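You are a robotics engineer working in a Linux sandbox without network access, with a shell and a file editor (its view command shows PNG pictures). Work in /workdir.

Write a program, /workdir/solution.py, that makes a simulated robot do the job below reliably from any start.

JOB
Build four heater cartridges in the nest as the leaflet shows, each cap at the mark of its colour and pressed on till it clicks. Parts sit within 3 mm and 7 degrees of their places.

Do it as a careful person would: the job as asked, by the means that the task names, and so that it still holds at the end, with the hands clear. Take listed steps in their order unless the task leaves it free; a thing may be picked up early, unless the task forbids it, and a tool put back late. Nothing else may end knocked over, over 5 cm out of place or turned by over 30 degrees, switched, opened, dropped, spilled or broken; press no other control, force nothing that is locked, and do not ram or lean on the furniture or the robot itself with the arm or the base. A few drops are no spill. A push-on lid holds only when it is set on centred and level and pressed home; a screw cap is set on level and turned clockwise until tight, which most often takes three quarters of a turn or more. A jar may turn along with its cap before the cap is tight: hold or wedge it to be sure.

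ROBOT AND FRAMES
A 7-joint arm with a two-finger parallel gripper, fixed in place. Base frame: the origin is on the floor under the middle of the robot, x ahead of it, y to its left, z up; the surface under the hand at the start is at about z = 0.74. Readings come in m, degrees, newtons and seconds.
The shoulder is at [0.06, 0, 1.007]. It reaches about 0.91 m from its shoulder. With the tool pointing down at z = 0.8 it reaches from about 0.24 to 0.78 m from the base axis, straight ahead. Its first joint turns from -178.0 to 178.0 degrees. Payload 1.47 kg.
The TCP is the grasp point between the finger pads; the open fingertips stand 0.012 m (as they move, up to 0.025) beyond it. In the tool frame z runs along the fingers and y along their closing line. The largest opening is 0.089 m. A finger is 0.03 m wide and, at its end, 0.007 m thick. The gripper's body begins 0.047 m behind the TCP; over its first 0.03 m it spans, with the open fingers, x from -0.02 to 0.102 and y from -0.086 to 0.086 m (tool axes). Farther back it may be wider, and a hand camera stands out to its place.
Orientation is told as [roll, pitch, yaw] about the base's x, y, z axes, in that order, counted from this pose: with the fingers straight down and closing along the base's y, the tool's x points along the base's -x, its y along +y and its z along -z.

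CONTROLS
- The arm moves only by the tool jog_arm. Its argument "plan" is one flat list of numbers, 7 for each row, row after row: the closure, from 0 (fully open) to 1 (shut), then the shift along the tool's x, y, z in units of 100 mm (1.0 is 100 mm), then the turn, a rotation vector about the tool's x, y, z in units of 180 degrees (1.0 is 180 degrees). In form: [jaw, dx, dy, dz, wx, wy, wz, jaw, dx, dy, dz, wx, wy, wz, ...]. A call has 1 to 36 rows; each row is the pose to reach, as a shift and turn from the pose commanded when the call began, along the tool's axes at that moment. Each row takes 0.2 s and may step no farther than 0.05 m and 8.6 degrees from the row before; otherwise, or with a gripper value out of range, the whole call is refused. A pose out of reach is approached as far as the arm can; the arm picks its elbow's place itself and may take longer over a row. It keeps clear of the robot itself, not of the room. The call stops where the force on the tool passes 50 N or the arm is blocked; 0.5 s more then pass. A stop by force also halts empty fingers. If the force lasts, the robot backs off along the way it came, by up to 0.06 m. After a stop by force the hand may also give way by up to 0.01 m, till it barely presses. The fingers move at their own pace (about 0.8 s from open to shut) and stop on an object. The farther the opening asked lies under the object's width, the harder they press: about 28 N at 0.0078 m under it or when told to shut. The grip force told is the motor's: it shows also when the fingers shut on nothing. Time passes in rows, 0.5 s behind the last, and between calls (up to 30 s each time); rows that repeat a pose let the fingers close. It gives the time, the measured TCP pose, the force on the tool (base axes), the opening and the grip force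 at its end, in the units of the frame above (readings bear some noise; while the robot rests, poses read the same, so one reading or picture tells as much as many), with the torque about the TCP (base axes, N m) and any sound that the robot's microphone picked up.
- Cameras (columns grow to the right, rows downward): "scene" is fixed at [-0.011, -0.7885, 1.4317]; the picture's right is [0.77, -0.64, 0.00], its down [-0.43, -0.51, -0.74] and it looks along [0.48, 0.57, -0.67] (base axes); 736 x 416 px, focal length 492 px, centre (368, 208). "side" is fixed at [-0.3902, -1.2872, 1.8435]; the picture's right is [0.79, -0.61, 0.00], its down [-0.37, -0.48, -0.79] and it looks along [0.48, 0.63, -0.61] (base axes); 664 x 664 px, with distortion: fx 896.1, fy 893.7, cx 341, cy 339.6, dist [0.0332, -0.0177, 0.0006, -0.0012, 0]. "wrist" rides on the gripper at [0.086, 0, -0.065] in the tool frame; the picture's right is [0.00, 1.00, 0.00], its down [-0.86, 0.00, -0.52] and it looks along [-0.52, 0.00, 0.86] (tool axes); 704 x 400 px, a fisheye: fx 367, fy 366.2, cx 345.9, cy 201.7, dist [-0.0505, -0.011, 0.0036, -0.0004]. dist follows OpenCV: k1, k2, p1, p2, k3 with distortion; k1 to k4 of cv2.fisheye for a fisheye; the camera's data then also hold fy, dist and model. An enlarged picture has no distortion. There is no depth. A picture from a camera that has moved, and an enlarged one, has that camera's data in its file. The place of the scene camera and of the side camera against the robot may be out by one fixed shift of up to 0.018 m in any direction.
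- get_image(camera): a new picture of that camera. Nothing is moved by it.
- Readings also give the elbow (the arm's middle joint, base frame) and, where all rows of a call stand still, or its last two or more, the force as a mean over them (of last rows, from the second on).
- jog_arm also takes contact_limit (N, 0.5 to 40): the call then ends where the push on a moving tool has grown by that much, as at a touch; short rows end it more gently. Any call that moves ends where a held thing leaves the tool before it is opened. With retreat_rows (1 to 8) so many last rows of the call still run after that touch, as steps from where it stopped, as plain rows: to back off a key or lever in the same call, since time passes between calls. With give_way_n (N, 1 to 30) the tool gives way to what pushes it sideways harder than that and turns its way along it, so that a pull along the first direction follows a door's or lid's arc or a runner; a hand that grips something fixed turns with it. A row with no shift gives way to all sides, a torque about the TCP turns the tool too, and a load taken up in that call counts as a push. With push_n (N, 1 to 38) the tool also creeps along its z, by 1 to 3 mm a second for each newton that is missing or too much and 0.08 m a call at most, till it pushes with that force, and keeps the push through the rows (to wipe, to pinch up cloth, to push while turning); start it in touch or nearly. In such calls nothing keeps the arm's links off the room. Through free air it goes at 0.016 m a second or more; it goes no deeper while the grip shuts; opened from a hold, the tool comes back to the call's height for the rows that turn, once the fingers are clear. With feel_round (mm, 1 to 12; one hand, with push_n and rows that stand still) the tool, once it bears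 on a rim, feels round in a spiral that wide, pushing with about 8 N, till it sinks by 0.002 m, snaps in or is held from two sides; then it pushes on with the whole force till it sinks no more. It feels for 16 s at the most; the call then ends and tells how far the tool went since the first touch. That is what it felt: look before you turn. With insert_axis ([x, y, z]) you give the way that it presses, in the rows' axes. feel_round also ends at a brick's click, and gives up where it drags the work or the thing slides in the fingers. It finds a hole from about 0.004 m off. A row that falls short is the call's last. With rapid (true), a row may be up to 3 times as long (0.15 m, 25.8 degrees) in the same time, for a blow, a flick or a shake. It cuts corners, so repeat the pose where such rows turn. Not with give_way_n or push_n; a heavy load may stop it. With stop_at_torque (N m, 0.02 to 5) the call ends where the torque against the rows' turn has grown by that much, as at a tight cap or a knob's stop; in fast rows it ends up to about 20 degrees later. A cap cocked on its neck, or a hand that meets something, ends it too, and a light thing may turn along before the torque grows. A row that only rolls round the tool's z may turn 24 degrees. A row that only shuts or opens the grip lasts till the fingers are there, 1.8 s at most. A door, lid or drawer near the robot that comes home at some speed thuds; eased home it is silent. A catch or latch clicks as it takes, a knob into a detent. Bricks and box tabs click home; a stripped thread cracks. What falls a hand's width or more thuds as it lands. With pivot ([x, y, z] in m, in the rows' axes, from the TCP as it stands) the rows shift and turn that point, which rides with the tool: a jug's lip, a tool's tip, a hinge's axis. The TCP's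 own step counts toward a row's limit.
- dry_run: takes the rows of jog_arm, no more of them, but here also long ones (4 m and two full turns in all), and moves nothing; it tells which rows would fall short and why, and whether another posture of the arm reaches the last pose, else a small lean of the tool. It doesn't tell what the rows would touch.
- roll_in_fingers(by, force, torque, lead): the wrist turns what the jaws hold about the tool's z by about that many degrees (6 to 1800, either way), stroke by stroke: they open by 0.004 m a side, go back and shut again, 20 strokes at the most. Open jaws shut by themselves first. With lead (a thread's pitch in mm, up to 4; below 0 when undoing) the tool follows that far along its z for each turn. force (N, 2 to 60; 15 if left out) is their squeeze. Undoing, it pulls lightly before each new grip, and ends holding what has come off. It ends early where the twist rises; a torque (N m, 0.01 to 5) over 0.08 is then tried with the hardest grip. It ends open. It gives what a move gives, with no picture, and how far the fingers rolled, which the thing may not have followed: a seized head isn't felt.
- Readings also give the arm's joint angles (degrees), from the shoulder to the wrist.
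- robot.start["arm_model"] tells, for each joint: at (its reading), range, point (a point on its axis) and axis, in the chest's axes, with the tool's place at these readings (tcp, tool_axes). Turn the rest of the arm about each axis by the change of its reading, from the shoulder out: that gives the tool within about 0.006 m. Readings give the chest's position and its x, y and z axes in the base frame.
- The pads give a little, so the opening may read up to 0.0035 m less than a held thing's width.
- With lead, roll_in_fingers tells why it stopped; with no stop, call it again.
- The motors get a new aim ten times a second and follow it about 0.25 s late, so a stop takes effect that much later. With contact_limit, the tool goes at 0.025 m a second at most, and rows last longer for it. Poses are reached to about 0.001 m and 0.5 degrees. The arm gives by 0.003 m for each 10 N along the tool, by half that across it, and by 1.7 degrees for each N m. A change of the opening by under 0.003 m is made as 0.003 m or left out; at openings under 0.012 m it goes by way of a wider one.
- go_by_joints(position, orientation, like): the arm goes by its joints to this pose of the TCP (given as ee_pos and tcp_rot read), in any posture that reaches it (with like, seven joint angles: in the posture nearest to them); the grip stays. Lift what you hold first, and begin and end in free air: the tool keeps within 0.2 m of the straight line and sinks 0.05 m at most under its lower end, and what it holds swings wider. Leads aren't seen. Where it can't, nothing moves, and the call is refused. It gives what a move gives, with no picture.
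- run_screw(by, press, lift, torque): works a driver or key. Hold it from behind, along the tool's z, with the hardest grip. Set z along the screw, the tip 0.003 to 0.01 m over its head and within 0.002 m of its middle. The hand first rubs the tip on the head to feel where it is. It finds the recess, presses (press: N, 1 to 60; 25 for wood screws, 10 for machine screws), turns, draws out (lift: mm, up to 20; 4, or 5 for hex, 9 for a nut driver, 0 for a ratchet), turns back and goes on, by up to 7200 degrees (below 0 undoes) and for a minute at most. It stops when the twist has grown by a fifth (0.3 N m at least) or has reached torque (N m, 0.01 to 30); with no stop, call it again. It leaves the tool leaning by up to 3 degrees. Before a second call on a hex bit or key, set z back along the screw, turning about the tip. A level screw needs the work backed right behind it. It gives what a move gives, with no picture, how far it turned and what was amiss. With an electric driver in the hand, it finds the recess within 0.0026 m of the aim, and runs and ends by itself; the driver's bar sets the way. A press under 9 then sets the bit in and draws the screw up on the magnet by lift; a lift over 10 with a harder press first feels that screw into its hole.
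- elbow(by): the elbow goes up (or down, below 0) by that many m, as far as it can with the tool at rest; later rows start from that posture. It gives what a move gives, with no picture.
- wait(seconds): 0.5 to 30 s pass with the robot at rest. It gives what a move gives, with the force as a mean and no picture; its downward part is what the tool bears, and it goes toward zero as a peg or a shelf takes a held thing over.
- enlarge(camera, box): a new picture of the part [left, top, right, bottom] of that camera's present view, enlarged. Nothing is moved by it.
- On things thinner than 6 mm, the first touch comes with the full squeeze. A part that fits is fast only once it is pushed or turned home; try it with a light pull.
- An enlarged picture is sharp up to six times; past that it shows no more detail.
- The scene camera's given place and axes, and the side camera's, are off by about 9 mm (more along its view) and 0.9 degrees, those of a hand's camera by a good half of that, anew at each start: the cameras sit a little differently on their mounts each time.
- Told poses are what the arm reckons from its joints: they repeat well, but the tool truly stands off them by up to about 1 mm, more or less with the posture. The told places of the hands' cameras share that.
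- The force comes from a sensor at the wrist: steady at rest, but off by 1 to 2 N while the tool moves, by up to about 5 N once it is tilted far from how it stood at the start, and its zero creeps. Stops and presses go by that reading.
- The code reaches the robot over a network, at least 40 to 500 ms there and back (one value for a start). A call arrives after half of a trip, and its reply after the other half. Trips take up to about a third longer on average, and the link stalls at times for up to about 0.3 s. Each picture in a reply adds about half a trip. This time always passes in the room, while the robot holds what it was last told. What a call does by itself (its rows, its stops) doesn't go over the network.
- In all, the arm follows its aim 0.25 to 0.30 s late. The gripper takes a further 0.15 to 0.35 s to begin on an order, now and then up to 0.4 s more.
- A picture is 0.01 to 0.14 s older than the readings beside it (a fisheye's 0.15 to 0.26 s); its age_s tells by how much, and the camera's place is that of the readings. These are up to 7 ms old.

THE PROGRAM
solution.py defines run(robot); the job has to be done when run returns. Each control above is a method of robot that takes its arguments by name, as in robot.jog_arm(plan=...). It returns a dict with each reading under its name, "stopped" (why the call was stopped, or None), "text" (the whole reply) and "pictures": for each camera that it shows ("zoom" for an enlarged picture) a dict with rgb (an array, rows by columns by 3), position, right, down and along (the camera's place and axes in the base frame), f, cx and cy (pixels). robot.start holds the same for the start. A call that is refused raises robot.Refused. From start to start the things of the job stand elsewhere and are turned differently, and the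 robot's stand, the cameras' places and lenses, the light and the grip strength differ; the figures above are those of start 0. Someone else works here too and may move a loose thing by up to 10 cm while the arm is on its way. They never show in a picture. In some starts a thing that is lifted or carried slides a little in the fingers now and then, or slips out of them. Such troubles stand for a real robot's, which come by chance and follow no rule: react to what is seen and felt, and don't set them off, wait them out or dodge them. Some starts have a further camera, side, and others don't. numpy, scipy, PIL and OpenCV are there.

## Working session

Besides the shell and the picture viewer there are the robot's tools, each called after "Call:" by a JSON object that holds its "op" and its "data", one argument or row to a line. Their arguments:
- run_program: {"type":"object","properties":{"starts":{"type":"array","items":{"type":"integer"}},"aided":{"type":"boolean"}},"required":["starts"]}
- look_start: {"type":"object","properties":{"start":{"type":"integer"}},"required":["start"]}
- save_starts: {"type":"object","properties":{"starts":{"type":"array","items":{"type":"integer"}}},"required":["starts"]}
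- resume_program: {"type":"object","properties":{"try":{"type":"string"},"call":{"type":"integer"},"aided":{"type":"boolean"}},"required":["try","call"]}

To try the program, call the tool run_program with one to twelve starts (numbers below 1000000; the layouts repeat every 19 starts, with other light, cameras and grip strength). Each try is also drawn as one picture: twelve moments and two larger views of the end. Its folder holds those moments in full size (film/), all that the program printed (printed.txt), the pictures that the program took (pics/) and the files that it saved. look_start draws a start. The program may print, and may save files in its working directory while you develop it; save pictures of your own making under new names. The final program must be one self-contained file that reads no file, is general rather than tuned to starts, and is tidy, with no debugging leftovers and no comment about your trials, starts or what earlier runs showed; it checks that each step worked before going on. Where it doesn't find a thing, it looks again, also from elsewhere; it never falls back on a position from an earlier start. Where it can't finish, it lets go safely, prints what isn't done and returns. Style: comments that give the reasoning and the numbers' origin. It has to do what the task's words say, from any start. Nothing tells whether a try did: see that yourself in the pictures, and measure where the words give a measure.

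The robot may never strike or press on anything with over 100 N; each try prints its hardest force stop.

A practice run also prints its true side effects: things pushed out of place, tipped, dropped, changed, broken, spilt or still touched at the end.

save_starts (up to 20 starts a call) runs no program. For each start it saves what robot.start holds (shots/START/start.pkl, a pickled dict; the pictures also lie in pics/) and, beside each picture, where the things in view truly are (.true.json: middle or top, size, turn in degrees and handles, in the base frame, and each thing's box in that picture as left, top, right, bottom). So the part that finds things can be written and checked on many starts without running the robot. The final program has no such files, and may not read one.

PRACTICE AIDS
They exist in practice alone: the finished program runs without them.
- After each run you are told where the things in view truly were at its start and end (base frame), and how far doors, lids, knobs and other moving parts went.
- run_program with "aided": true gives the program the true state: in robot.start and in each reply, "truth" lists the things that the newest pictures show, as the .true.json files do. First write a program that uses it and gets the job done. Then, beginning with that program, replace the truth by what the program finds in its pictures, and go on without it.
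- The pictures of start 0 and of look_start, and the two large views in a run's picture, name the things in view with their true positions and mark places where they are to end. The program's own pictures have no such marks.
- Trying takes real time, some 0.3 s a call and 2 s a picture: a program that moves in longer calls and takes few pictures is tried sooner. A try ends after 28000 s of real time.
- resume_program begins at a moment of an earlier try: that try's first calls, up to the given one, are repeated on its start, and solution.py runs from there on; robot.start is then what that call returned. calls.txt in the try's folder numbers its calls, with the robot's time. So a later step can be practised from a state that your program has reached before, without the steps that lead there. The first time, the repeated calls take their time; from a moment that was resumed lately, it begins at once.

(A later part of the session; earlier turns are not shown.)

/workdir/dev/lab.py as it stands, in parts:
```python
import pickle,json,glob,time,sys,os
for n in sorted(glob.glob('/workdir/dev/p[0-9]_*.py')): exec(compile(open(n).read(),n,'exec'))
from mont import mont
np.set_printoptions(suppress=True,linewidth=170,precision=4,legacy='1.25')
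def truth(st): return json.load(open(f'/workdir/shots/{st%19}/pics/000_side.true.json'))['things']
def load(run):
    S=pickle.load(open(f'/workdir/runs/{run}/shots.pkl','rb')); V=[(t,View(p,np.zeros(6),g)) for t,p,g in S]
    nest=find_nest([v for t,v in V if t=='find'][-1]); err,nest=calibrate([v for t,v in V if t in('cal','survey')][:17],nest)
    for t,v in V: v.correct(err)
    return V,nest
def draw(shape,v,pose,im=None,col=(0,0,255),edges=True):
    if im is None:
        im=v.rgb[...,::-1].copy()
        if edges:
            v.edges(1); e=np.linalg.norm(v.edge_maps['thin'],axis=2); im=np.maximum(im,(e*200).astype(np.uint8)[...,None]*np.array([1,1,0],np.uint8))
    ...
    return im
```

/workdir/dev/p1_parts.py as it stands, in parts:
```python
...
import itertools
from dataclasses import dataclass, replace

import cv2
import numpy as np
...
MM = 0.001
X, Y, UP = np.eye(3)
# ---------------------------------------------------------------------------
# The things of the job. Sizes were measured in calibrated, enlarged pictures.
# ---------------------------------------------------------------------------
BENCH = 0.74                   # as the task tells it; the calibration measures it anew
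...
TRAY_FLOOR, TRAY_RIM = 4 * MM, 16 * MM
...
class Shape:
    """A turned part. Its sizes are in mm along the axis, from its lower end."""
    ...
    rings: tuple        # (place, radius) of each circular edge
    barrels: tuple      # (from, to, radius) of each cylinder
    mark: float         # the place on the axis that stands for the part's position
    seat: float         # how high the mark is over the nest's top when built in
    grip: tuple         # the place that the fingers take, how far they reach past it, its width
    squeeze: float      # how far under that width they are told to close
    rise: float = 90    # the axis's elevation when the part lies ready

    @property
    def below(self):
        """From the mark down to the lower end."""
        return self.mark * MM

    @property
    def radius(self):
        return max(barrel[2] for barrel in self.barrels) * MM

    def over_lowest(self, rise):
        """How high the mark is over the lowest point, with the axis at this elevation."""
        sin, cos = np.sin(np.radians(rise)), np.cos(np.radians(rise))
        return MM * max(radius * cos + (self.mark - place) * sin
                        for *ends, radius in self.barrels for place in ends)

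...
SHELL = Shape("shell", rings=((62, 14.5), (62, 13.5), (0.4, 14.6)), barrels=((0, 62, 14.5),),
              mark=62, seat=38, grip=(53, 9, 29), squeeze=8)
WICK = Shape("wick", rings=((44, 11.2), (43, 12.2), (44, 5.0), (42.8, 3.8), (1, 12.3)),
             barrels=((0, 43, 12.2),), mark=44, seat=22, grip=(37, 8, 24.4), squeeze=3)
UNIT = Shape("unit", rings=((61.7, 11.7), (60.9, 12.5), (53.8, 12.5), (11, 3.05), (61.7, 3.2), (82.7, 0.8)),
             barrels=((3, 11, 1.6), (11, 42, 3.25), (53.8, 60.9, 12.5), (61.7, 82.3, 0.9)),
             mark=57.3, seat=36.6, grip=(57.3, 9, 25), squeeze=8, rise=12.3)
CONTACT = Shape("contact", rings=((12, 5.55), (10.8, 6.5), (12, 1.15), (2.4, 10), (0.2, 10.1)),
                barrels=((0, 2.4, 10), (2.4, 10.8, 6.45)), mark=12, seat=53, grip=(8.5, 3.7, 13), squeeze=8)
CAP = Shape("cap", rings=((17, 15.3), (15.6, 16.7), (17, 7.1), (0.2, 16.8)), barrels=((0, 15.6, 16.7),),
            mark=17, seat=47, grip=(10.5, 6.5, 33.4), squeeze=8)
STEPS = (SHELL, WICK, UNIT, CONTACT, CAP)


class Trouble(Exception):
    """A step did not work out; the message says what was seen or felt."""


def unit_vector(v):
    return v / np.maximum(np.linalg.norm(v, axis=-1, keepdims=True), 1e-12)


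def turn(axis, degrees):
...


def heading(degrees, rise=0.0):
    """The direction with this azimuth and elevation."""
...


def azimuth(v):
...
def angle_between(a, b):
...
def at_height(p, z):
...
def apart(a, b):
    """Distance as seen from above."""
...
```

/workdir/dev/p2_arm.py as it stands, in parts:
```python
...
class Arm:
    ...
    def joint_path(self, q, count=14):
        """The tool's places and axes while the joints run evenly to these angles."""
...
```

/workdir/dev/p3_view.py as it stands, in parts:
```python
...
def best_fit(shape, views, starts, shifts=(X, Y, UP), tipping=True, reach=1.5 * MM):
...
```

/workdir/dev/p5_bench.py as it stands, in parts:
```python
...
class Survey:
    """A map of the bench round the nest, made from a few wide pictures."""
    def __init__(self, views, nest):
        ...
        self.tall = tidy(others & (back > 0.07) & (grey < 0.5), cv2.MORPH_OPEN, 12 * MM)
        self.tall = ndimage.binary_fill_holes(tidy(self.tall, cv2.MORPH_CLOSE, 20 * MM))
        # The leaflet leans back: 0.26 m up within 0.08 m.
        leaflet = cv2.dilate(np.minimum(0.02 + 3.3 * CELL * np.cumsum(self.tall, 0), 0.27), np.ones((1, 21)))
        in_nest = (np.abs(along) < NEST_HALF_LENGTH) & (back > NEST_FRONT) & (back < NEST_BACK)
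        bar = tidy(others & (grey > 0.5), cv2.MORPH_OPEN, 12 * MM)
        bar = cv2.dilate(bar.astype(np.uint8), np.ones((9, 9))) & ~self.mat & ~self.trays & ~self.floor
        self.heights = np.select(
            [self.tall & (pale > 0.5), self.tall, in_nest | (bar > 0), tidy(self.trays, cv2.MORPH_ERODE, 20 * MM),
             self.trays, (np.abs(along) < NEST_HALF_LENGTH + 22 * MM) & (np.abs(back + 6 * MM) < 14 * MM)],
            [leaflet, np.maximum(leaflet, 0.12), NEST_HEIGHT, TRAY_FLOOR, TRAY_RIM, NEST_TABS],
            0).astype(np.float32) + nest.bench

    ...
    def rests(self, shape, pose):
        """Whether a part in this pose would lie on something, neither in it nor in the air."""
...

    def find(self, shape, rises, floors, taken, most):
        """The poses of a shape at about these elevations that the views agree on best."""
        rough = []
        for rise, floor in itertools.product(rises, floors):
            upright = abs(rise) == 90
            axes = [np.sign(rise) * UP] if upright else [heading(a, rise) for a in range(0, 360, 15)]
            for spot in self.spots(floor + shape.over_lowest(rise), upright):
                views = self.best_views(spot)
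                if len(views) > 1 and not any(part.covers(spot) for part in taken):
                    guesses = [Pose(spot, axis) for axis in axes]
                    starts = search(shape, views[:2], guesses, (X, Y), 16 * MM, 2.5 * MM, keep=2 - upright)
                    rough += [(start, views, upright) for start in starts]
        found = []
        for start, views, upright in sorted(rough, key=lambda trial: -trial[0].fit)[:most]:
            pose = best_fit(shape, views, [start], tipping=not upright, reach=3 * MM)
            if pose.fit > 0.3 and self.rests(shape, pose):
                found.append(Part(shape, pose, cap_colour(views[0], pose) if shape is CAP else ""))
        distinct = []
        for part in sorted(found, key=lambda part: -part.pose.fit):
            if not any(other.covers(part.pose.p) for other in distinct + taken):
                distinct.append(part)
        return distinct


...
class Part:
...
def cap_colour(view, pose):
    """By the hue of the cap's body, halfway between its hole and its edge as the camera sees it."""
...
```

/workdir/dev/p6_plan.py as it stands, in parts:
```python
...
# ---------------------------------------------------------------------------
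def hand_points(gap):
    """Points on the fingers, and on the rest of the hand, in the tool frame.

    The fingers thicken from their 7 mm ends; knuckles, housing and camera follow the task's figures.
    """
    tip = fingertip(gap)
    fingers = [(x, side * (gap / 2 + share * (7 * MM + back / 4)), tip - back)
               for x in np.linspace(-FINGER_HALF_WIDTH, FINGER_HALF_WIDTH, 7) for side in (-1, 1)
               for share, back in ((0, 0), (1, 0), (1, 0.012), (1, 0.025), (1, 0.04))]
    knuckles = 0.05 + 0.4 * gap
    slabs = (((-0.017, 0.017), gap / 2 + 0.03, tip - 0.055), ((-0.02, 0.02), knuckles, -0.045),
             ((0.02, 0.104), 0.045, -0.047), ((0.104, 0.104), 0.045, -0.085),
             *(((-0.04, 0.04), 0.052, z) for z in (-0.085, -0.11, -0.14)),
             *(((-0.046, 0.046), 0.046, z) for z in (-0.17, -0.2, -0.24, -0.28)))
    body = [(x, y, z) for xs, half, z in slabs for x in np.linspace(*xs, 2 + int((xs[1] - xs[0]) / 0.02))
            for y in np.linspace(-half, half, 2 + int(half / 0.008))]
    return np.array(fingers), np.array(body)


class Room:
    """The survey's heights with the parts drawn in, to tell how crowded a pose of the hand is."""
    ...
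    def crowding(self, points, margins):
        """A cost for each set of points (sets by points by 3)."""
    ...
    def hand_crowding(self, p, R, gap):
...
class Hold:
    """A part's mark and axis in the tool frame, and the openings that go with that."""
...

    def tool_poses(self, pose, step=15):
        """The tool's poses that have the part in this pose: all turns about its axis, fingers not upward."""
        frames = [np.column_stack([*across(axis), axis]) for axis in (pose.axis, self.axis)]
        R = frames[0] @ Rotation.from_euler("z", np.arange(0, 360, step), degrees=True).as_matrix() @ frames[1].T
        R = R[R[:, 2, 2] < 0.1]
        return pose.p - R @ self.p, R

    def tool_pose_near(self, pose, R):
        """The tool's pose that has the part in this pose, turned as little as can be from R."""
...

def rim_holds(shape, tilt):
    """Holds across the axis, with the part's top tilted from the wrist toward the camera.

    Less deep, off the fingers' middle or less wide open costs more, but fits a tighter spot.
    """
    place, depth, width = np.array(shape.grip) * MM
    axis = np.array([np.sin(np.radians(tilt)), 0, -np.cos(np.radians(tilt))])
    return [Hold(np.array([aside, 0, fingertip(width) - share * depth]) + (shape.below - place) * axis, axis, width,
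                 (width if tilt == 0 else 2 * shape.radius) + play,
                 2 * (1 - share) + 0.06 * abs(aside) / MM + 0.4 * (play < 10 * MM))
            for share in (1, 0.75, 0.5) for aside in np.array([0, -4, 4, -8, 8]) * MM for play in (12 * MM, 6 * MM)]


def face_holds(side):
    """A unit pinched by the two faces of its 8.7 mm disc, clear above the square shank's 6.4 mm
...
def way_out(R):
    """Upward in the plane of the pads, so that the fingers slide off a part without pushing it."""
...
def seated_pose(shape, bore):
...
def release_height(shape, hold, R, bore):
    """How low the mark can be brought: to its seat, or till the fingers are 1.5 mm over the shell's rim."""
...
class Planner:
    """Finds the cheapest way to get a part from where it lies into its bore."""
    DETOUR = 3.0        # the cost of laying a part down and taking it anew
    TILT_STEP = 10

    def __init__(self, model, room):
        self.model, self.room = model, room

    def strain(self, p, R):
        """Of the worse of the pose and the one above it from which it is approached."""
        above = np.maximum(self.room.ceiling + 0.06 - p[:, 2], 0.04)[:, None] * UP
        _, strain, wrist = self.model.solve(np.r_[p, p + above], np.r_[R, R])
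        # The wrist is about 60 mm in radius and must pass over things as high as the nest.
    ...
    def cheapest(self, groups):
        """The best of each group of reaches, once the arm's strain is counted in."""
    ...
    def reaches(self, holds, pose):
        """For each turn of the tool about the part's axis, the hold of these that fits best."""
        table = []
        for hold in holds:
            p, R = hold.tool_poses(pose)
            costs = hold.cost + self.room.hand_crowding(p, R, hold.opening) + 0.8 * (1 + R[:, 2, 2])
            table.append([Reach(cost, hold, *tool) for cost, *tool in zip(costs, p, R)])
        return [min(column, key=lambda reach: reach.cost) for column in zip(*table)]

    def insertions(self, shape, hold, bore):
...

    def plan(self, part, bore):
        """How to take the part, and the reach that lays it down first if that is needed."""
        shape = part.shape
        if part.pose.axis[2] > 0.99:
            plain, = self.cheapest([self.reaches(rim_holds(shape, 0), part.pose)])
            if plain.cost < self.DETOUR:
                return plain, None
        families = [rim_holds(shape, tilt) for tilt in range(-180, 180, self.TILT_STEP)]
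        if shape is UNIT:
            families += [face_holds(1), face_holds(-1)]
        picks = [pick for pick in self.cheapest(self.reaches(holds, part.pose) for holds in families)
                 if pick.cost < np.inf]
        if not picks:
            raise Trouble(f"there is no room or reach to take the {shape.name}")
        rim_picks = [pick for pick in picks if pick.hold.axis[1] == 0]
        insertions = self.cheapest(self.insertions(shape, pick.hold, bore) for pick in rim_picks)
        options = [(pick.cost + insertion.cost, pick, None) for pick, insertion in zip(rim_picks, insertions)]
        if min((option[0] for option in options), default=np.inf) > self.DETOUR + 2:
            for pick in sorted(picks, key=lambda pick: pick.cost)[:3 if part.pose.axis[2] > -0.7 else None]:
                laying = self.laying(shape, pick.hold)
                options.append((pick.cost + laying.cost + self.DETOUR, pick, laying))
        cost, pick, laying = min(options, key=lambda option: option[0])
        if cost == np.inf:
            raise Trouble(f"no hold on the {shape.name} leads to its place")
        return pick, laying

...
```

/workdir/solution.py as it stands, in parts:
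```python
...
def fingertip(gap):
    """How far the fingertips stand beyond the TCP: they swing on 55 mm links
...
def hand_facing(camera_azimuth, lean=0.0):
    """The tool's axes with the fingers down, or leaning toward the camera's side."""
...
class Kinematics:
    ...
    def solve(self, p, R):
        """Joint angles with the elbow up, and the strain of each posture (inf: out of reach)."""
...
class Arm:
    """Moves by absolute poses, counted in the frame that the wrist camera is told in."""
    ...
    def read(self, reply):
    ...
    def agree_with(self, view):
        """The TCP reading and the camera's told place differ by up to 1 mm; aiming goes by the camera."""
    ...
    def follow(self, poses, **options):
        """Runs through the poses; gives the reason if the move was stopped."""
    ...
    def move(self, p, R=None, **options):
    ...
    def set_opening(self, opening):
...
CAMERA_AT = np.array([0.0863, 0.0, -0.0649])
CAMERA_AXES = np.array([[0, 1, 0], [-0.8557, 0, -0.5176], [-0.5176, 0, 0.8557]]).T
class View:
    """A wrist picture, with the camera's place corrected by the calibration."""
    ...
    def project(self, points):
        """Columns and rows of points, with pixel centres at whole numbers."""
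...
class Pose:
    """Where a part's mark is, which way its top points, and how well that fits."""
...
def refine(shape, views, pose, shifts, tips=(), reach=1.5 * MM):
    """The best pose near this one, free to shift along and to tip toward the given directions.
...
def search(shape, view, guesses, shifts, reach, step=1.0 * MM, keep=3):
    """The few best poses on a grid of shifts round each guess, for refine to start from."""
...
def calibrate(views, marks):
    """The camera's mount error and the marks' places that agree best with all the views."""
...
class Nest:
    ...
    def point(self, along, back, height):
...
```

```bash
cd /workdir && python3 - <<'E'
s=open('dev/p6_plan.py').read()
s=s.replace('''             *(((-0.04, 0.04), 0.052, z) for z in (-0.085, -0.11, -0.14)),
             *(((-0.046, 0.046), 0.046, z) for z in (-0.17, -0.2, -0.24, -0.28)))''','''             ((-0.03, 0.03), 0.052, -0.085), ((-0.04, 0.04), 0.052, -0.11))''')
s=s.replace('''    return np.array(fingers), np.array(body)''','''    wrist = [0.045 * heading(a) + z * UP for a in range(0, 360, 20) for z in (-0.14, -0.17, -0.2, -0.24, -0.28)]
    return np.array(fingers), np.array(body + wrist)''')
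s=s.replace('def hand_points(gap):','@lru_cache(maxsize=64)\ndef hand_points(gap):')
s=s.replace('''def rim_holds(shape, tilt):
    """Holds across the axis, with the part's top tilted from the wrist toward the camera.

    Less deep, off the fingers' middle or less wide open costs more, but fits a tighter spot.
    """
    place, depth, width = np.array(shape.grip) * MM
    axis = np.array([np.sin(np.radians(tilt)), 0, -np.cos(np.radians(tilt))])
    return [Hold(np.array([aside, 0, fingertip(width) - share * depth]) + (shape.below - place) * axis, axis, width,
                 (width if tilt == 0 else 2 * shape.radius) + play,
                 2 * (1 - share) + 0.06 * abs(aside) / MM + 0.4 * (play < 10 * MM))
''','''def rim_holds(shape, tilt, askew=0):
    """Holds across the axis, with the part's top tilted from the wrist toward the camera.

    Less deep, off the fingers' middle or less wide open costs more, but fits a tighter spot.
    """
    place, depth, width = np.array(shape.grip) * MM
    axis = -heading(-tilt, askew)[[1, 2, 0]]
    return [Hold(np.array([aside, 0, fingertip(width) - share * depth]) + (shape.below - place) * axis, axis, width,
                 (width if tilt == 0 else 2 * shape.radius) + play + 0.2 * abs(askew) * MM,
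                 2 * (1 - share) + 0.06 * abs(aside) / MM + 0.4 * (play < 10 * MM))
''')
s=s.replace('def tool_poses(self, pose, step=15):','def tool_poses(self, pose):').replace('np.arange(0, 360, step), degrees=True','np.arange(0, 360, 10), degrees=True')
a=s.index("        families = [rim_holds(shape, tilt)"); b=s.index("        insertions = self.cheapest")
s=s[:a]+'''        tilts = range(-180, 180, 10)
        picks = self.picks([rim_holds(shape, tilt) for tilt in tilts]
                           + ([face_holds(1), face_holds(-1)] if shape is UNIT else []), part.pose)
        # Friction holds a part that is taken 12 degrees askew, well enough to lay it elsewhere.
        picks = picks or self.picks([rim_holds(shape, tilt, askew) for tilt in tilts for askew in (-12, 12)], part.pose)
        if not picks:
            raise Trouble(f"there is no room or reach to take the {shape.name}")
        rim_picks = [pick for pick in picks if pick.hold.axis[1] == 0 and -35 < pick.hold.tilt < 95]
'''+s[b:]
s=s.replace('''    def plan(self, part, bore):''','''    def picks(self, families, pose):
        return [pick for pick in self.cheapest(self.reaches(holds, pose) for holds in families) if pick.cost < np.inf]

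    def plan(self, part, bore):''').replace("    TILT_STEP = 10\n","")
s=s.replace('''    def tool_poses(self, pose):''','''    @property
    def tilt(self):
        return np.degrees(np.arctan2(self.axis[0], -self.axis[2]))

    def tool_poses(self, pose):''')
s=s.replace("costs = hold.cost + self.room.hand_crowding(p, R, hold.opening) + 0.8 * (1 + R[:, 2, 2])","costs = hold.cost + self.room.hand_crowding(p, R, hold.opening) + 2.5 * (1 + R[:, 2, 2]) ** 2")
open('dev/p6_plan.py','w').write(s)
s=open('dev/p1_parts.py').read()
s=s.replace('from dataclasses import dataclass, replace\n','from dataclasses import dataclass, replace\nfrom functools import lru_cache\n')
open('dev/p1_parts.py','w').write(s)
s=open('dev/p5_bench.py').read()
s=s.replace("[self.tall & (pale > 0.5), self.tall,","[self.tall & (ndimage.uniform_filter(pale * self.tall, 41) > 0.6 * ndimage.uniform_filter(1.0 * self.tall, 41)), self.tall,").replace("[leaflet, np.maximum(leaflet, 0.12),","[leaflet, 0.12,")
open('dev/p5_bench.py','w').write(s)
E
cat > dev/p7_build.py <<'E'


# ---------------------------------------------------------------------------
# The work itself
# ---------------------------------------------------------------------------
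class Eyes:
    """The wrist camera."""

    def __init__(self, robot, arm):
        self.robot, self.arm = robot, arm
        self.lens = robot.start["pictures"]["wrist"]
        self.mount_error = np.zeros(6)

    def view(self, picture):
        view = View(picture, self.mount_error, self.arm.gap)
        self.arm.agree_with(view)
        return view

    def wide(self):
        return self.view(self.robot.get_image(camera="wrist")["pictures"]["wrist"])

    def close_up(self, parts, margin):
        """An enlarged picture that takes in these parts and a margin round them."""
        right, down, along = (self.arm.R @ CAMERA_AXES).T
        now = View(dict(self.lens, position=self.arm.p + self.arm.R @ CAMERA_AT, right=right, down=down, along=along),
                   self.mount_error, self.arm.gap)
        points, radii = (np.concatenate(values) for values in
                         zip(*(part.shape.spine(part.pose.p, part.pose.axis) for part in parts)))
        pixels = now.project(points + (radii + margin)[:, None] * np.array([right, -right, down, -down])[:, None])
        low, high = pixels.min((0, 1)), pixels.max((0, 1))
        size = np.array(self.lens["rgb"].shape[1::-1])
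        half = np.clip((high - low).max(), 60, size[1] - 2) / 2
        middle = np.clip((low + high) / 2, half, size - half)
        box = [*(middle - half).tolist(), *(middle + half).tolist()]
        return self.view(self.robot.enlarge(camera="wrist", box=box)["pictures"]["zoom"])


class Builder:
    OVERVIEW = 0.30         # the TCP's height over the bench at which the hand clears the leaflet
    HOVER = 35 * MM         # from a grip back to where the part is looked at
    GOOD_FIT = 0.42         # in close-ups true parts fit by 0.55 to 0.98, wrong poses by under 0.35
    ATTEMPTS = 7

    def __init__(self, robot):
        self.arm = Arm(robot)
        self.eyes = Eyes(robot, self.arm)
        self.nest = self.survey = None
        self.stacks = {}        # the parts that are built in, for each colour
        self.loose = []         # the parts that were seen lying about
        self.misled = []        # what looked like a part from afar, but was none

    # ----- getting about -----

    def room(self, without=()):
        built = [part for stack in self.stacks.values() for part in stack]
        return Room(self.survey, [part for part in self.loose + built if part not in without])

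    def planner(self, without=()):
        return Planner(self.arm.model, self.room(without))

    def overview(self, target):
        """The tool's pose high over the bench with the camera looking at a point from above."""
        shoulder = self.arm.model.shoulder
        distance, direction = apart(target, shoulder), azimuth(target - shoulder)
        camera = np.clip(distance, 0.40, 0.66)
        # With a lean of 31 degrees the camera looks straight down, from 0.04 m beyond the TCP.
        lean = 31 + np.degrees(np.arctan2(distance - camera, 0.5))
        return (at_height(shoulder + (camera - 0.04) * heading(direction), BENCH + self.OVERVIEW),
                hand_facing(direction, lean))

    def swing(self, p, R):
        q, strain, _ = self.arm.model.solve(p[None], R[None])
        self.expect_free(self.arm.swing(p, R, q[0]))

    def expect_free(self, stopped):
        if stopped and "left the tool" not in stopped:
            raise Trouble(f"the arm was stopped on its way: {stopped}")

    def travel(self, p, R, hold=None, shape=None):
        """Up, across and down to a pose in free air; with a hold, the part comes along."""
        arm, room = self.arm, self.room()
        points = np.vstack(hand_points(round(arm.gap, 3)))
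        if hold:
            spine, radii = shape.spine(hold.p, hold.axis)
            points = np.vstack([points, *(spine + radii[:, None] * side for side in (X, -X, UP, -UP))])

        def raised(p, R):
            return at_height(p, max(p[2], room.ceiling + 15 * MM - (points @ R[2]).min()))

        def path_is_clear(q):
            ps, Rs = arm.joint_path(q)
            return room.crowding(ps[:-1, None] + points @ Rs[:-1].transpose(0, 2, 1), Room.BODY_MARGINS).max() < 1

        def go(step):
            self.expect_free(step)
            if hold:
                self.expect_held(shape, hold)

        if raised(arm.p, arm.R)[2] > arm.p[2] + 2 * MM:
            go(arm.move(raised(arm.p, arm.R)))
        top = raised(p, R)
        q = arm.model.solve(top[None], R[None])[0][0]
        if np.abs(q - arm.joints).max() < 0.3:
            go(arm.follow([(top, R), (p, R)]))
            return
        for lift in (0, 0.04, 0.08):
            top = raised(p, R) + lift * UP
            (q,), (strain,), _ = arm.model.solve(top[None], R[None])
            if strain < np.inf and path_is_clear(q):
                break
        else:
            top = raised(p, R)
            between = unit_vector(at_height(arm.p + p - 2 * arm.model.shoulder, 0))
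            go(self.swing(at_height(arm.model.shoulder + 0.42 * between, BENCH + 0.24), hand_facing(azimuth(between))))
        go(self.swing(top, R))
        if np.linalg.norm(arm.p - p) > 1.5 * MM:
            go(arm.move(p, R))
        if np.linalg.norm(arm.p - p) > 4 * MM or angle_between(arm.R[:, 2], R[:, 2]) > 3:
            raise Trouble("the arm did not get to where it was sent")

    def expect_held(self, shape, hold):
        if self.arm.grip_force < 1.5 or self.arm.gap < hold.width - 5 * MM:
            raise Trouble(f"the {shape.name} is not in the fingers")

    # ----- finding things -----

    def find_the_nest(self):
        """Looks round for the nest, surveys the bench and calibrates the camera."""
        shoulder = self.arm.model.shoulder
        for distance, direction in itertools.product((0.45, 0.65), (15, -25, 55, -65, 95, -105)):
            self.swing(*self.overview(shoulder + distance * heading(direction)))
            self.nest = find_nest(self.eyes.wide())
            if self.nest:
                break
        else:
            raise Trouble("the nest is nowhere to be seen")
        self.stacks = {colour: [] for colour in self.nest.bores}
        # Turning and leaning the hand about the marks tells the camera's shift from its tilt.
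        marks, views = np.mean(list(self.nest.marks.values()), axis=0), []
        for facing, lean, distance in ((0, 25, 0.27), (-60, 0, 0.21), (-120, 20, 0.25), (-50, -15, 0.27),
                                       (0, 0, 0.20), (50, 25, 0.21), (120, 0, 0.23), (65, -10, 0.28)):
            R = hand_facing(azimuth(self.nest.back) + facing, lean)
            self.swing(marks - R @ (CAMERA_AT + distance * CAMERA_AXES[:, 2]), R)
            views.append(self.eyes.wide())
        self.expect_free(self.arm.move(at_height(self.arm.p, BENCH + self.OVERVIEW)))
        from_above = self.look_over_bench()
        self.eyes.mount_error, self.nest = calibrate(views + from_above, self.nest)
        self.take_stock(from_above)

    def look_over_bench(self, shift=0.0):
        views = []
        for along, back in ((-0.17, 0.08), (-0.38, -0.02), (-0.2, -0.08), (0.04, -0.08), (0.27, -0.1),
                            (0.48, -0.07), (0.48, 0.16), (0.3, 0.16), (0.08, 0.12)):
            pose = self.overview(self.nest.point(along + shift, back - abs(shift) / 2, 0))
            (self.travel if self.survey else self.swing)(*pose)
            views.append(self.eyes.wide())
        return views

    def missing(self, shape):
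        return [colour for colour, stack in self.stacks.items() if len(stack) <= STEPS.index(shape)]

    def take_stock(self, views, odd=None):
        """Maps the bench and lists the parts still needed; the shape odd is sought in any pose."""
        self.survey, self.loose = Survey(views, self.nest), []
        built = [part for stack in self.stacks.values() for part in stack]
        for shape in (CAP, SHELL, WICK, CONTACT, UNIT):
            if self.missing(shape):
                found = self.survey.find(shape, [shape.rise], [TRAY_FLOOR / 2], self.loose + self.misled, 24)
                self.loose += [part for part in found if not any(apart(part.pose.p, other.pose.p) < 20 * MM for other in built)
                               and part.pose.fit > 0.55 * found[0].pose.fit][:len(self.missing(shape))]
        if odd:
            rises = (-90, -20, 0, 20, 40, 60, 90) if odd is UNIT else (-90, -20, 0, 90)
            self.loose += self.survey.find(odd, rises, [TRAY_FLOOR / 2], self.loose + self.misled, 40, False)[:5]

    def inspect(self, part):
        """Measures a part that lies about from two sides; tells whether it is one."""
        shape, views = part.shape, []
        sideways = np.cross(UP, unit_vector(at_height(part.pose.p - self.arm.model.shoulder, 0)))
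        for side in (0.09, -0.09):
            self.travel(*self.overview(part.pose.p + side * sideways))
            views.append(self.eyes.close_up([part], 30 * MM))
        starts = search(shape, views, [part.pose], (X, Y, UP), 6 * MM, 1.5 * MM)
        pose = best_fit(shape, views, starts, reach=2 * MM)
        if pose.fit < 0.55:
            guesses = [Pose(at_height(part.pose.p, self.nest.bench + 2 * MM + shape.over_lowest(rise)), heading(a, rise))
                       for rise in range(-90, 91, 15) for a in range(0, 360, 12 if abs(rise) < 90 else 360)]
            starts = search(shape, views, guesses, (X, Y), 30 * MM, 3 * MM, keep=10)
            pose = max(pose, best_fit(shape, views, starts, reach=4 * MM), key=lambda pose: pose.fit)
        trace("inspect", shape, views, pose)
        if pose.fit < self.GOOD_FIT:
            return False
        part.pose = pose
        if shape is CAP:
            part.colour = cap_colour(views[0], pose)
        return True

    def choose(self, shape, colour):
        """A part for this bore, with the plan for it. If none is in sight, looks anew from other places."""
        problem = f"no {colour + ' ' if shape is CAP else ''}{shape.name} is to be seen"
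        for look in range(4):
            if look:
                self.take_stock(self.look_over_bench((0, 0.06, -0.06)[look - 1]), shape if look > 1 else None)
            for part in [part for part in self.loose if part.shape is shape and part.colour in ("", colour)]:
                ready = part.pose.axis[2] > 0.99 and part.pose.fit > self.GOOD_FIT
                if not ready and not self.inspect(part):
                    self.loose.remove(part)
                    self.misled.append(part)
                elif part.colour in ("", colour):
                    try:
                        return part, *self.planner([part] + self.stacks[colour]).plan(part, self.nest.bores[colour])
                    except Trouble as trouble:
                        problem = str(trouble)
        raise GiveUp(problem)

    # ----- handling -----

    def pick(self, part, reach):
        """Looks at the part from just above, takes it and lifts it free."""
        arm, shape, hold = self.arm, part.shape, reach.hold
        upright = part.pose.axis[2] > 0.99
        arm.set_opening(hold.opening)
        self.travel(reach.p + self.HOVER * way_out(reach.R), reach.R)
        view = self.eyes.close_up([part], 10 * MM)
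        starts = search(shape, [view], [part.pose], (X, Y), 8 * MM)
        # Two views gave a lying part's height and slope better than this one can.
        pose = best_fit(shape, [view], starts, (X, Y, UP) if upright else (X, Y), tipping=False)
        trace("pick", shape, [view], pose)
        self.loose.remove(part)
        if pose.fit < self.GOOD_FIT or (shape is CAP and cap_colour(view, pose) != part.colour):
            self.loose.append(part)
            raise Trouble(f"the {shape.name} is no longer where it was seen")
        p, R = hold.tool_pose_near(pose, reach.R)
        self.expect_free(arm.move(p + 0.6 * self.HOVER * way_out(R), R))
        if arm.move(p, R, contact_limit=5) and np.linalg.norm(arm.p - p) > 2 * MM:
            raise Trouble(f"the fingers met something {np.linalg.norm(arm.p - p) / MM:.0f} mm short of the {shape.name}")
        arm.set_opening(max(hold.width - shape.squeeze * MM, 0))
        self.expect_held(shape, hold)
        self.expect_free(arm.move(p + self.HOVER * way_out(R), R))
        self.expect_held(shape, hold)

    def let_go(self, hold):
        self.arm.set_opening(hold.width + 10 * MM)
        self.arm.move(self.arm.p + self.HOVER * way_out(self.arm.R))

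    def lay_down(self, part, reach):
        hold = reach.hold
        self.travel(reach.p + 15 * MM * UP, reach.R, hold, part.shape)
        self.arm.move(reach.p - 2 * MM * UP, reach.R, contact_limit=3)
        self.loose.insert(0, Part(part.shape, Pose(self.arm.p + self.arm.R @ hold.p, self.arm.R @ hold.axis), part.colour))
        self.let_go(hold)

    def see_held(self, shape, hold, view):
        """The hold as it truly is. Between flat pads a part can only slide and swivel."""
        R = view.tool_R
        told = Pose(view.tool_p + R @ hold.p, R @ hold.axis)
        swivel = np.cross(told.axis, R[:, 1])
        starts = search(shape, [view], [told], (R[:, 0], R[:, 2]), 4 * MM, keep=2)
        pose = best_fit(shape, [view], starts, tipping=False)
        swivelled = refine(shape, [view], pose, (X, Y, UP), [swivel])
        if swivelled.fit < 0.6:
            guesses = [Pose(told.p, turn(R[:, 1], angle) @ told.axis) for angle in range(-48, 49, 4)]
            for start in search(shape, [view], guesses, (R[:, 0], R[:, 2]), 18 * MM, 1.2 * MM, keep=5):
                other = refine(shape, [view], start, (X, Y, UP), [np.cross(start.axis, R[:, 1])])
                swivelled = max(swivelled, other, key=lambda pose: pose.fit)
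        if swivelled.fit > pose.fit + 0.02:
            pose = swivelled
        trace("held", shape, [view], pose)
        if pose.fit < 0.8 * self.GOOD_FIT:
            return None
        return replace(hold, p=(pose.p - view.tool_p) @ R, axis=pose.axis @ R)

    def see_target(self, shape, colour, view):
        """The point that the part's axis must go through. Seen in the same picture as the
        part, the arm's own error of up to a millimetre drops out."""
        bore, stack = self.nest.bores[colour], self.stacks[colour]
        guide = Part(BORE, Pose(bore, UP)) if shape is SHELL else stack[0 if shape in (WICK, UNIT) else -1]
        pose = refine(guide.shape, [view], guide.pose, (X, Y), reach=1 * MM)
        trace("target", guide.shape, [view], pose)
        if pose.fit < self.GOOD_FIT or apart(pose.p, guide.pose.p) > 2.5 * MM:
            pose = guide.pose
        return pose.p + (WIRE_END * pose.axis if shape is CONTACT else 0)

    def insert(self, shape, hold, colour):
        """Brings the held part over its bore, lines it up by sight and lowers it by feel."""
        arm, bore, stack = self.arm, self.nest.bores[colour], self.stacks[colour]
        top = bore[2] + (0, SHELL.seat * MM, SHELL.seat * MM, WIRE_TOP, WIRE_TOP)[len(stack)]
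        over = Pose(at_height(bore, top + 12 * MM + shape.below), UP)
        nudges = iter(np.array([(0, 0), (0, 0), (1, 0), (-1, 0), (0, 1), (0, -1), (2, 0), (-2, 0)]) * 0.7 * MM)
        planned = None
        for _ in range(14):
            if planned is None or abs(hold.tilt - planned.hold.tilt) > 6:
                planner = self.planner(stack)
                planned, = planner.cheapest([planner.insertions(shape, hold, bore)])
                if planned.cost == np.inf or not -40 < hold.tilt < 100:
                    raise Trouble(f"the {shape.name} has swivelled too far in the fingers")
            self.travel(*hold.tool_pose_near(over, planned.R), hold, shape)
            mouth = Part(BORE, Pose(at_height(bore, min(top, bore[2] + 40 * MM)), UP))
            view = self.eyes.close_up([Part(shape, over), mouth], 8 * MM)
            seen = self.see_held(shape, hold, view)
            if not seen:
                raise Trouble(f"the {shape.name} is not to be made out in the fingers")
            slid = np.linalg.norm(seen.p - hold.p) > 4 * MM or angle_between(seen.axis, hold.axis) > 4
            hold = seen
            if slid:
                continue
            nudge = next(nudges, None)
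            if nudge is None:
                break
            facing = unit_vector(at_height(np.cross(arm.R[:, 1], UP), 0))
            target = self.see_target(shape, colour, view) + nudge @ [facing, arm.R[:, 1]]
            p, R = hold.tool_pose_near(Pose(at_height(target, over.p[2] - 6 * MM), UP), arm.R)
            self.expect_free(arm.move(p, R))
            lowest = release_height(shape, hold, R, bore)
            on_seat = lowest < bore[2] + (shape.seat + 1) * MM
            bottom = p - (over.p[2] - 6 * MM - lowest + 2 * MM * on_seat) * UP
            stopped = arm.move(bottom, R, contact_limit=4 if shape in (UNIT, CONTACT) else 7)
            short = (arm.p + arm.R @ hold.p)[2] - lowest
            print(f"    lowered: short {short / MM:.1f} aim-bore {((target - bore)[:2] / MM).round(1)} err {((arm.p - bottom)[:2] / MM).round(1)} f {arm.force} {(stopped or '')[:40]} {arm.sounds}") #DEV
            self.expect_held(shape, hold)
            if short < (CAP_PROUD if shape is CAP else 3 * MM):
                self.let_go(hold)
                return
            self.expect_free(arm.move(p, R))
        raise Trouble(f"the {shape.name} does not go in")

    def see_seated(self, shape, colour):
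        """Looks into the bore; gives the part's pose if it is there, seated or standing proud."""
        seat = seated_pose(shape, self.nest.bores[colour])
        R = hand_facing(azimuth(self.nest.back))
        self.travel(at_height(seat.p - 0.03 * self.nest.back, self.nest.bench + 0.15), R)
        view = self.eyes.close_up([Part(shape, seat)], 12 * MM)
        starts = search(shape, [view], [Pose(seat.p + 15 * MM * UP, UP)], [UP], 18 * MM, 0.7 * MM)
        pose = best_fit(shape, [view], starts, (X, Y), tipping=False, reach=1 * MM)
        pose = best_fit(shape, [view], [pose], tipping=shape is UNIT, reach=0.7 * MM)
        trace("seated", shape, [view], pose, f"off {((pose.p - seat.p) / MM).round(1)}")
        return pose if pose.fit > self.GOOD_FIT and apart(pose.p, seat.p) < 3 * MM else None

    def press_cap(self, colour, cap):
        """Presses on both sides of the brass contact with the fingertips, harder and harder, till it clicks."""
        arm, R = self.arm, hand_facing(azimuth(self.nest.back))
        arm.set_opening(19 * MM)
        touch = cap.p + fingertip(19 * MM) * UP
        self.travel(touch + 10 * MM * UP, R)
        unloaded = arm.force
        arm.move(touch - 6 * MM * UP, R, contact_limit=3)
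        start, pressed = arm.p, np.zeros(3)
        for _ in range(16):
            force = arm.force - unloaded
            print(f"    press {force.round(1)} {((arm.p - start) / MM).round(1)} {arm.sounds}") #DEV
            if arm.sounds or force[2] > 44:
                break
            # The arm gives about 0.4 mm for each N, and strays sideways as it does; that is taken back.
            step = at_height(start - arm.p + 0.1 * MM * force, -np.clip(0.3 * (48 - force[2]), 0.8, 2.5) * MM)
            pressed += step
            if arm.move(arm.p + step):
                break
        arm.move(arm.p - pressed)
        arm.move(start + 15 * MM * UP, R)
        return bool(arm.sounds)

    def fit_part(self, shape, colour):
        """One part from where it lies into its place."""
        part, pick, laying = self.choose(shape, colour)
        print(f"{shape.name} {colour}: at {part.pose.p.round(4)} {part.pose.axis.round(2)} fit {part.pose.fit:.2f} tilt {pick.hold.tilt:.0f} {(pick.hold.p / MM).round()} cost {pick.cost:.1f} {'lay %.1f' % laying.cost if laying else ''}") #DEV
        self.pick(part, pick)
        if laying:
            self.lay_down(part, laying)
            return
        self.arm.sounds.clear()
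        self.insert(shape, pick.hold, colour)
        pose = self.see_seated(shape, colour)
        if pose and shape is CAP and not self.arm.sounds:
            if not self.press_cap(colour, pose):
                raise GiveUp(f"the {colour} cap did not click")
            pose = self.see_seated(shape, colour)
        if not pose:
            raise Trouble(f"the {shape.name} is not in its place")
        seat = seated_pose(shape, self.nest.bores[colour])
        if pose.p[2] > seat.p[2] + 3 * MM:
            raise GiveUp(f"the {shape.name} stands {(pose.p[2] - seat.p[2]) / MM:.0f} mm proud")
        self.stacks[colour].append(Part(shape, Pose(seat.p, pose.axis)))

    def build(self):
        self.find_the_nest()
        for shape in STEPS:
            # From the right: a unit goes in with the hand on its side, over the shells still empty.
            for colour in reversed(self.nest.bores):
                for attempt in range(self.ATTEMPTS):
                    try:
                        self.fit_part(shape, colour)
                    except Trouble as trouble:
                        print(f"{colour} {shape.name}: {trouble}; looking again")
                        self.arm.set_opening(self.arm.gap + 12 * MM)
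                        self.take_stock(self.look_over_bench())
                    if colour not in self.missing(shape):
                        break
                else:
                    raise GiveUp(f"the {colour} {shape.name} is not in after {self.ATTEMPTS} attempts")


def run(robot):
    builder = Builder(robot)
    try:
        builder.build()
        print("All four cartridges are built.")
    except (Trouble, GiveUp) as trouble:
        print(f"Not done: {trouble}")
    builder.arm.move(at_height(builder.arm.p, BENCH + 0.25))
E
python3 - <<'E'
s=open('/workdir/dev/p1_parts.py').read()
s=s.replace('''STEPS = (SHELL, WICK, UNIT, CONTACT, CAP)
''','''STEPS = (SHELL, WICK, UNIT, CONTACT, CAP)
BORE = Shape("bore", rings=((0, 16.2),), barrels=((-2, 0, 16.2),), mark=0, seat=0, grip=(), squeeze=0)
WIRE_END = 28 * MM              # from a unit's mark to the tip of its wire
WIRE_TOP = UNIT.seat * MM + WIRE_END
CAP_PROUD = 5 * MM              # the most that a cap stands over its seat before it is pressed
''')
s=s.replace('''

def unit_vector''','''

class GiveUp(Exception):
    """The job can't be finished; the message says why."""


def unit_vector''')
open('/workdir/dev/p1_parts.py','w').write(s)
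s=open('/workdir/dev/p5_bench.py').read()
s=s.replace("def find(self, shape, rises, floors, taken, most):","def find(self, shape, rises, floors, taken, most, strict=True):").replace("if pose.fit > 0.3 and self.rests(shape, pose):","if pose.fit > (0.3 if strict else 0.24) and self.rests(shape, pose):")
open('/workdir/dev/p5_bench.py','w').write(s)
import re
s=open('/workdir/dev/p7_build.py').read()
s=re.sub(r'(?m)^(\s*trace\(.*)$',r'\1 #DEV',s)
open('/workdir/dev/p7_build.py','w').write(s)
E
cat > dev/debug.py <<'E'


# ---- development only ----
import pickle, time, os, traceback
np.set_printoptions(suppress=True, linewidth=200, legacy='1.25')
_SH = []; _N = [0]; _T = [0]
def trace(tag, shape, views, pose, extra=''):
    _N[0] += 1
    v = views[0]
    hand = f" hand {((pose.p - v.tool_p) @ v.tool_R / MM).round(1)}" if tag == 'held' else ''
    print(f"  #{_N[0]} t{_T[0]:.0f} {tag} {shape.name} fit {pose.fit:.2f} p {pose.p.round(4)} off-vertical {angle_between(pose.axis, UP):.1f}{hand} {extra}")
    _SH.append(('fit', dict(n=_N[0], tag=tag, shape=shape.name, p=pose.p, axis=pose.axis, fit=pose.fit, views=[w.index for w in views]), None))
_view = Eyes.view
def _view2(self, picture):
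    v = _view(self, picture); v.index = len(_SH)
    kind = 'zoom' if picture.get('model') != 'fisheye' else _KIND[0]
    _SH.append((kind, dict(picture, rgb=cv2.imencode('.png', picture['rgb'])[1], err=self.mount_error), self.arm.gap)); return v
Eyes.view = _view2
_KIND = ['find']
_fn = find_nest
def find_nest(view):
    n = _fn(view)
    if n: _KIND[0] = 'cal'
    return n
_lob = Builder.look_over_bench
def _lob2(self, *a):
    _KIND[0] = 'survey'; return _lob(self, *a)
Builder.look_over_bench = _lob2
_ts = Builder.take_stock
def _ts2(self, *a):
    t = time.time(); _ts(self, *a)
    print('stock', [(sh.name, [round(p.pose.fit, 2) for p in self.loose if p.shape is sh]) for sh in STEPS], f'{time.time() - t:.0f}s nest {self.nest.middle.round(4)} err {(self.eyes.mount_error * 1e3).round(1)}')
Builder.take_stock = _ts2
_read = Arm.read
def _read2(self, reply):
    _T[0] = reply['t']
    if reply.get('heard'): print('    heard', reply['heard'], reply['t'])
    if reply['stopped'] and 'as much as was asked' not in reply['stopped']: print('    STOP', reply['t'], reply['stopped'][:200])
    return _read(self, reply)
Arm.read = _read2
_follow = Arm.follow
def _follow2(self, corners, **k):
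    if isinstance(corners, zip): print('    go_by_joints refused')
    return _follow(self, corners, **k)
Arm.follow = _follow2
_run = run
def run(robot):
    import io, contextlib, sys
    log = open('log.txt', 'w'); t = time.time(); err = None
    try:
        with contextlib.redirect_stdout(log): _run(robot)
    except Exception:
        err = traceback.format_exc(); log.write(err)
    finally:
        log.close(); pickle.dump(_SH, open('shots.pkl', 'wb'))
    L = [l.rstrip()[:150] for l in open('log.txt') if 'looking again' in l or 'Not done' in l or 'All four' in l or 'refused' in l]
    print('\n'.join(L[-6:]), f'[{time.time() - t:.0f}s]')
    if err: print(err[-700:])
E
cat > build.sh <<'E'
#!/bin/bash
# build.sh: development build; build.sh final: without the development lines
cd /workdir
if [ "$1" = final ]; then cat dev/p[0-9]_*.py | grep -v '#DEV$' > solution.py; else cat dev/p[0-9]_*.py dev/debug.py > solution.py; fi
python3 -c "import ast;ast.parse(open('solution.py').read())" && wc -l solution.py
E
chmod +x build.sh; ./build.sh; python3 dev/t5.py 010_start8 010_start15 | grep -v "\['"
```

```text
1468 solution.py
   r 0.30 cost 0.8 tilt 60  [ 4.  0. 18.] 37 ins 1.3 [-53.  30.  -0. 149. -53. -60.   0.] 0.7
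   r 0.39 cost 0.7 tilt 60  [ 8.  0. 16.] 37 ins 1.3 [ 10.  30.   0. 151.  60. -60.   1.] 0.6
   r 0.82 cost 1.0 tilt -0 face [ 0.  0. 32.] 19 lay 0.9 1.1
   r 0.85 cost 4.6 tilt -30  [-8.  0. 18.] 37 ins 0.0 [-7. 30. -0. 98.  2. 83.  3.] 0.6
   r 0.38 cost 0.8 tilt 60  [ 4.  0. 18.] 37 ins 1.1 [ 21.  30.  -0. 148.   1. -59.  -0.] 0.6
   r 0.63 cost 1.6 tilt 70  [ 8.  0. 16.] 37 ins 1.9 [ 51.  50.   0.  84. -54.  96. 142.] 0.6
   r 0.48 cost 0.8 tilt -0 face [ 0.  0. 32.] 19 lay 0.9 1.9
   r 0.84 cost 2.4 tilt 120  [-8.  0. 16.] 37 lay 1.6 1.7
```

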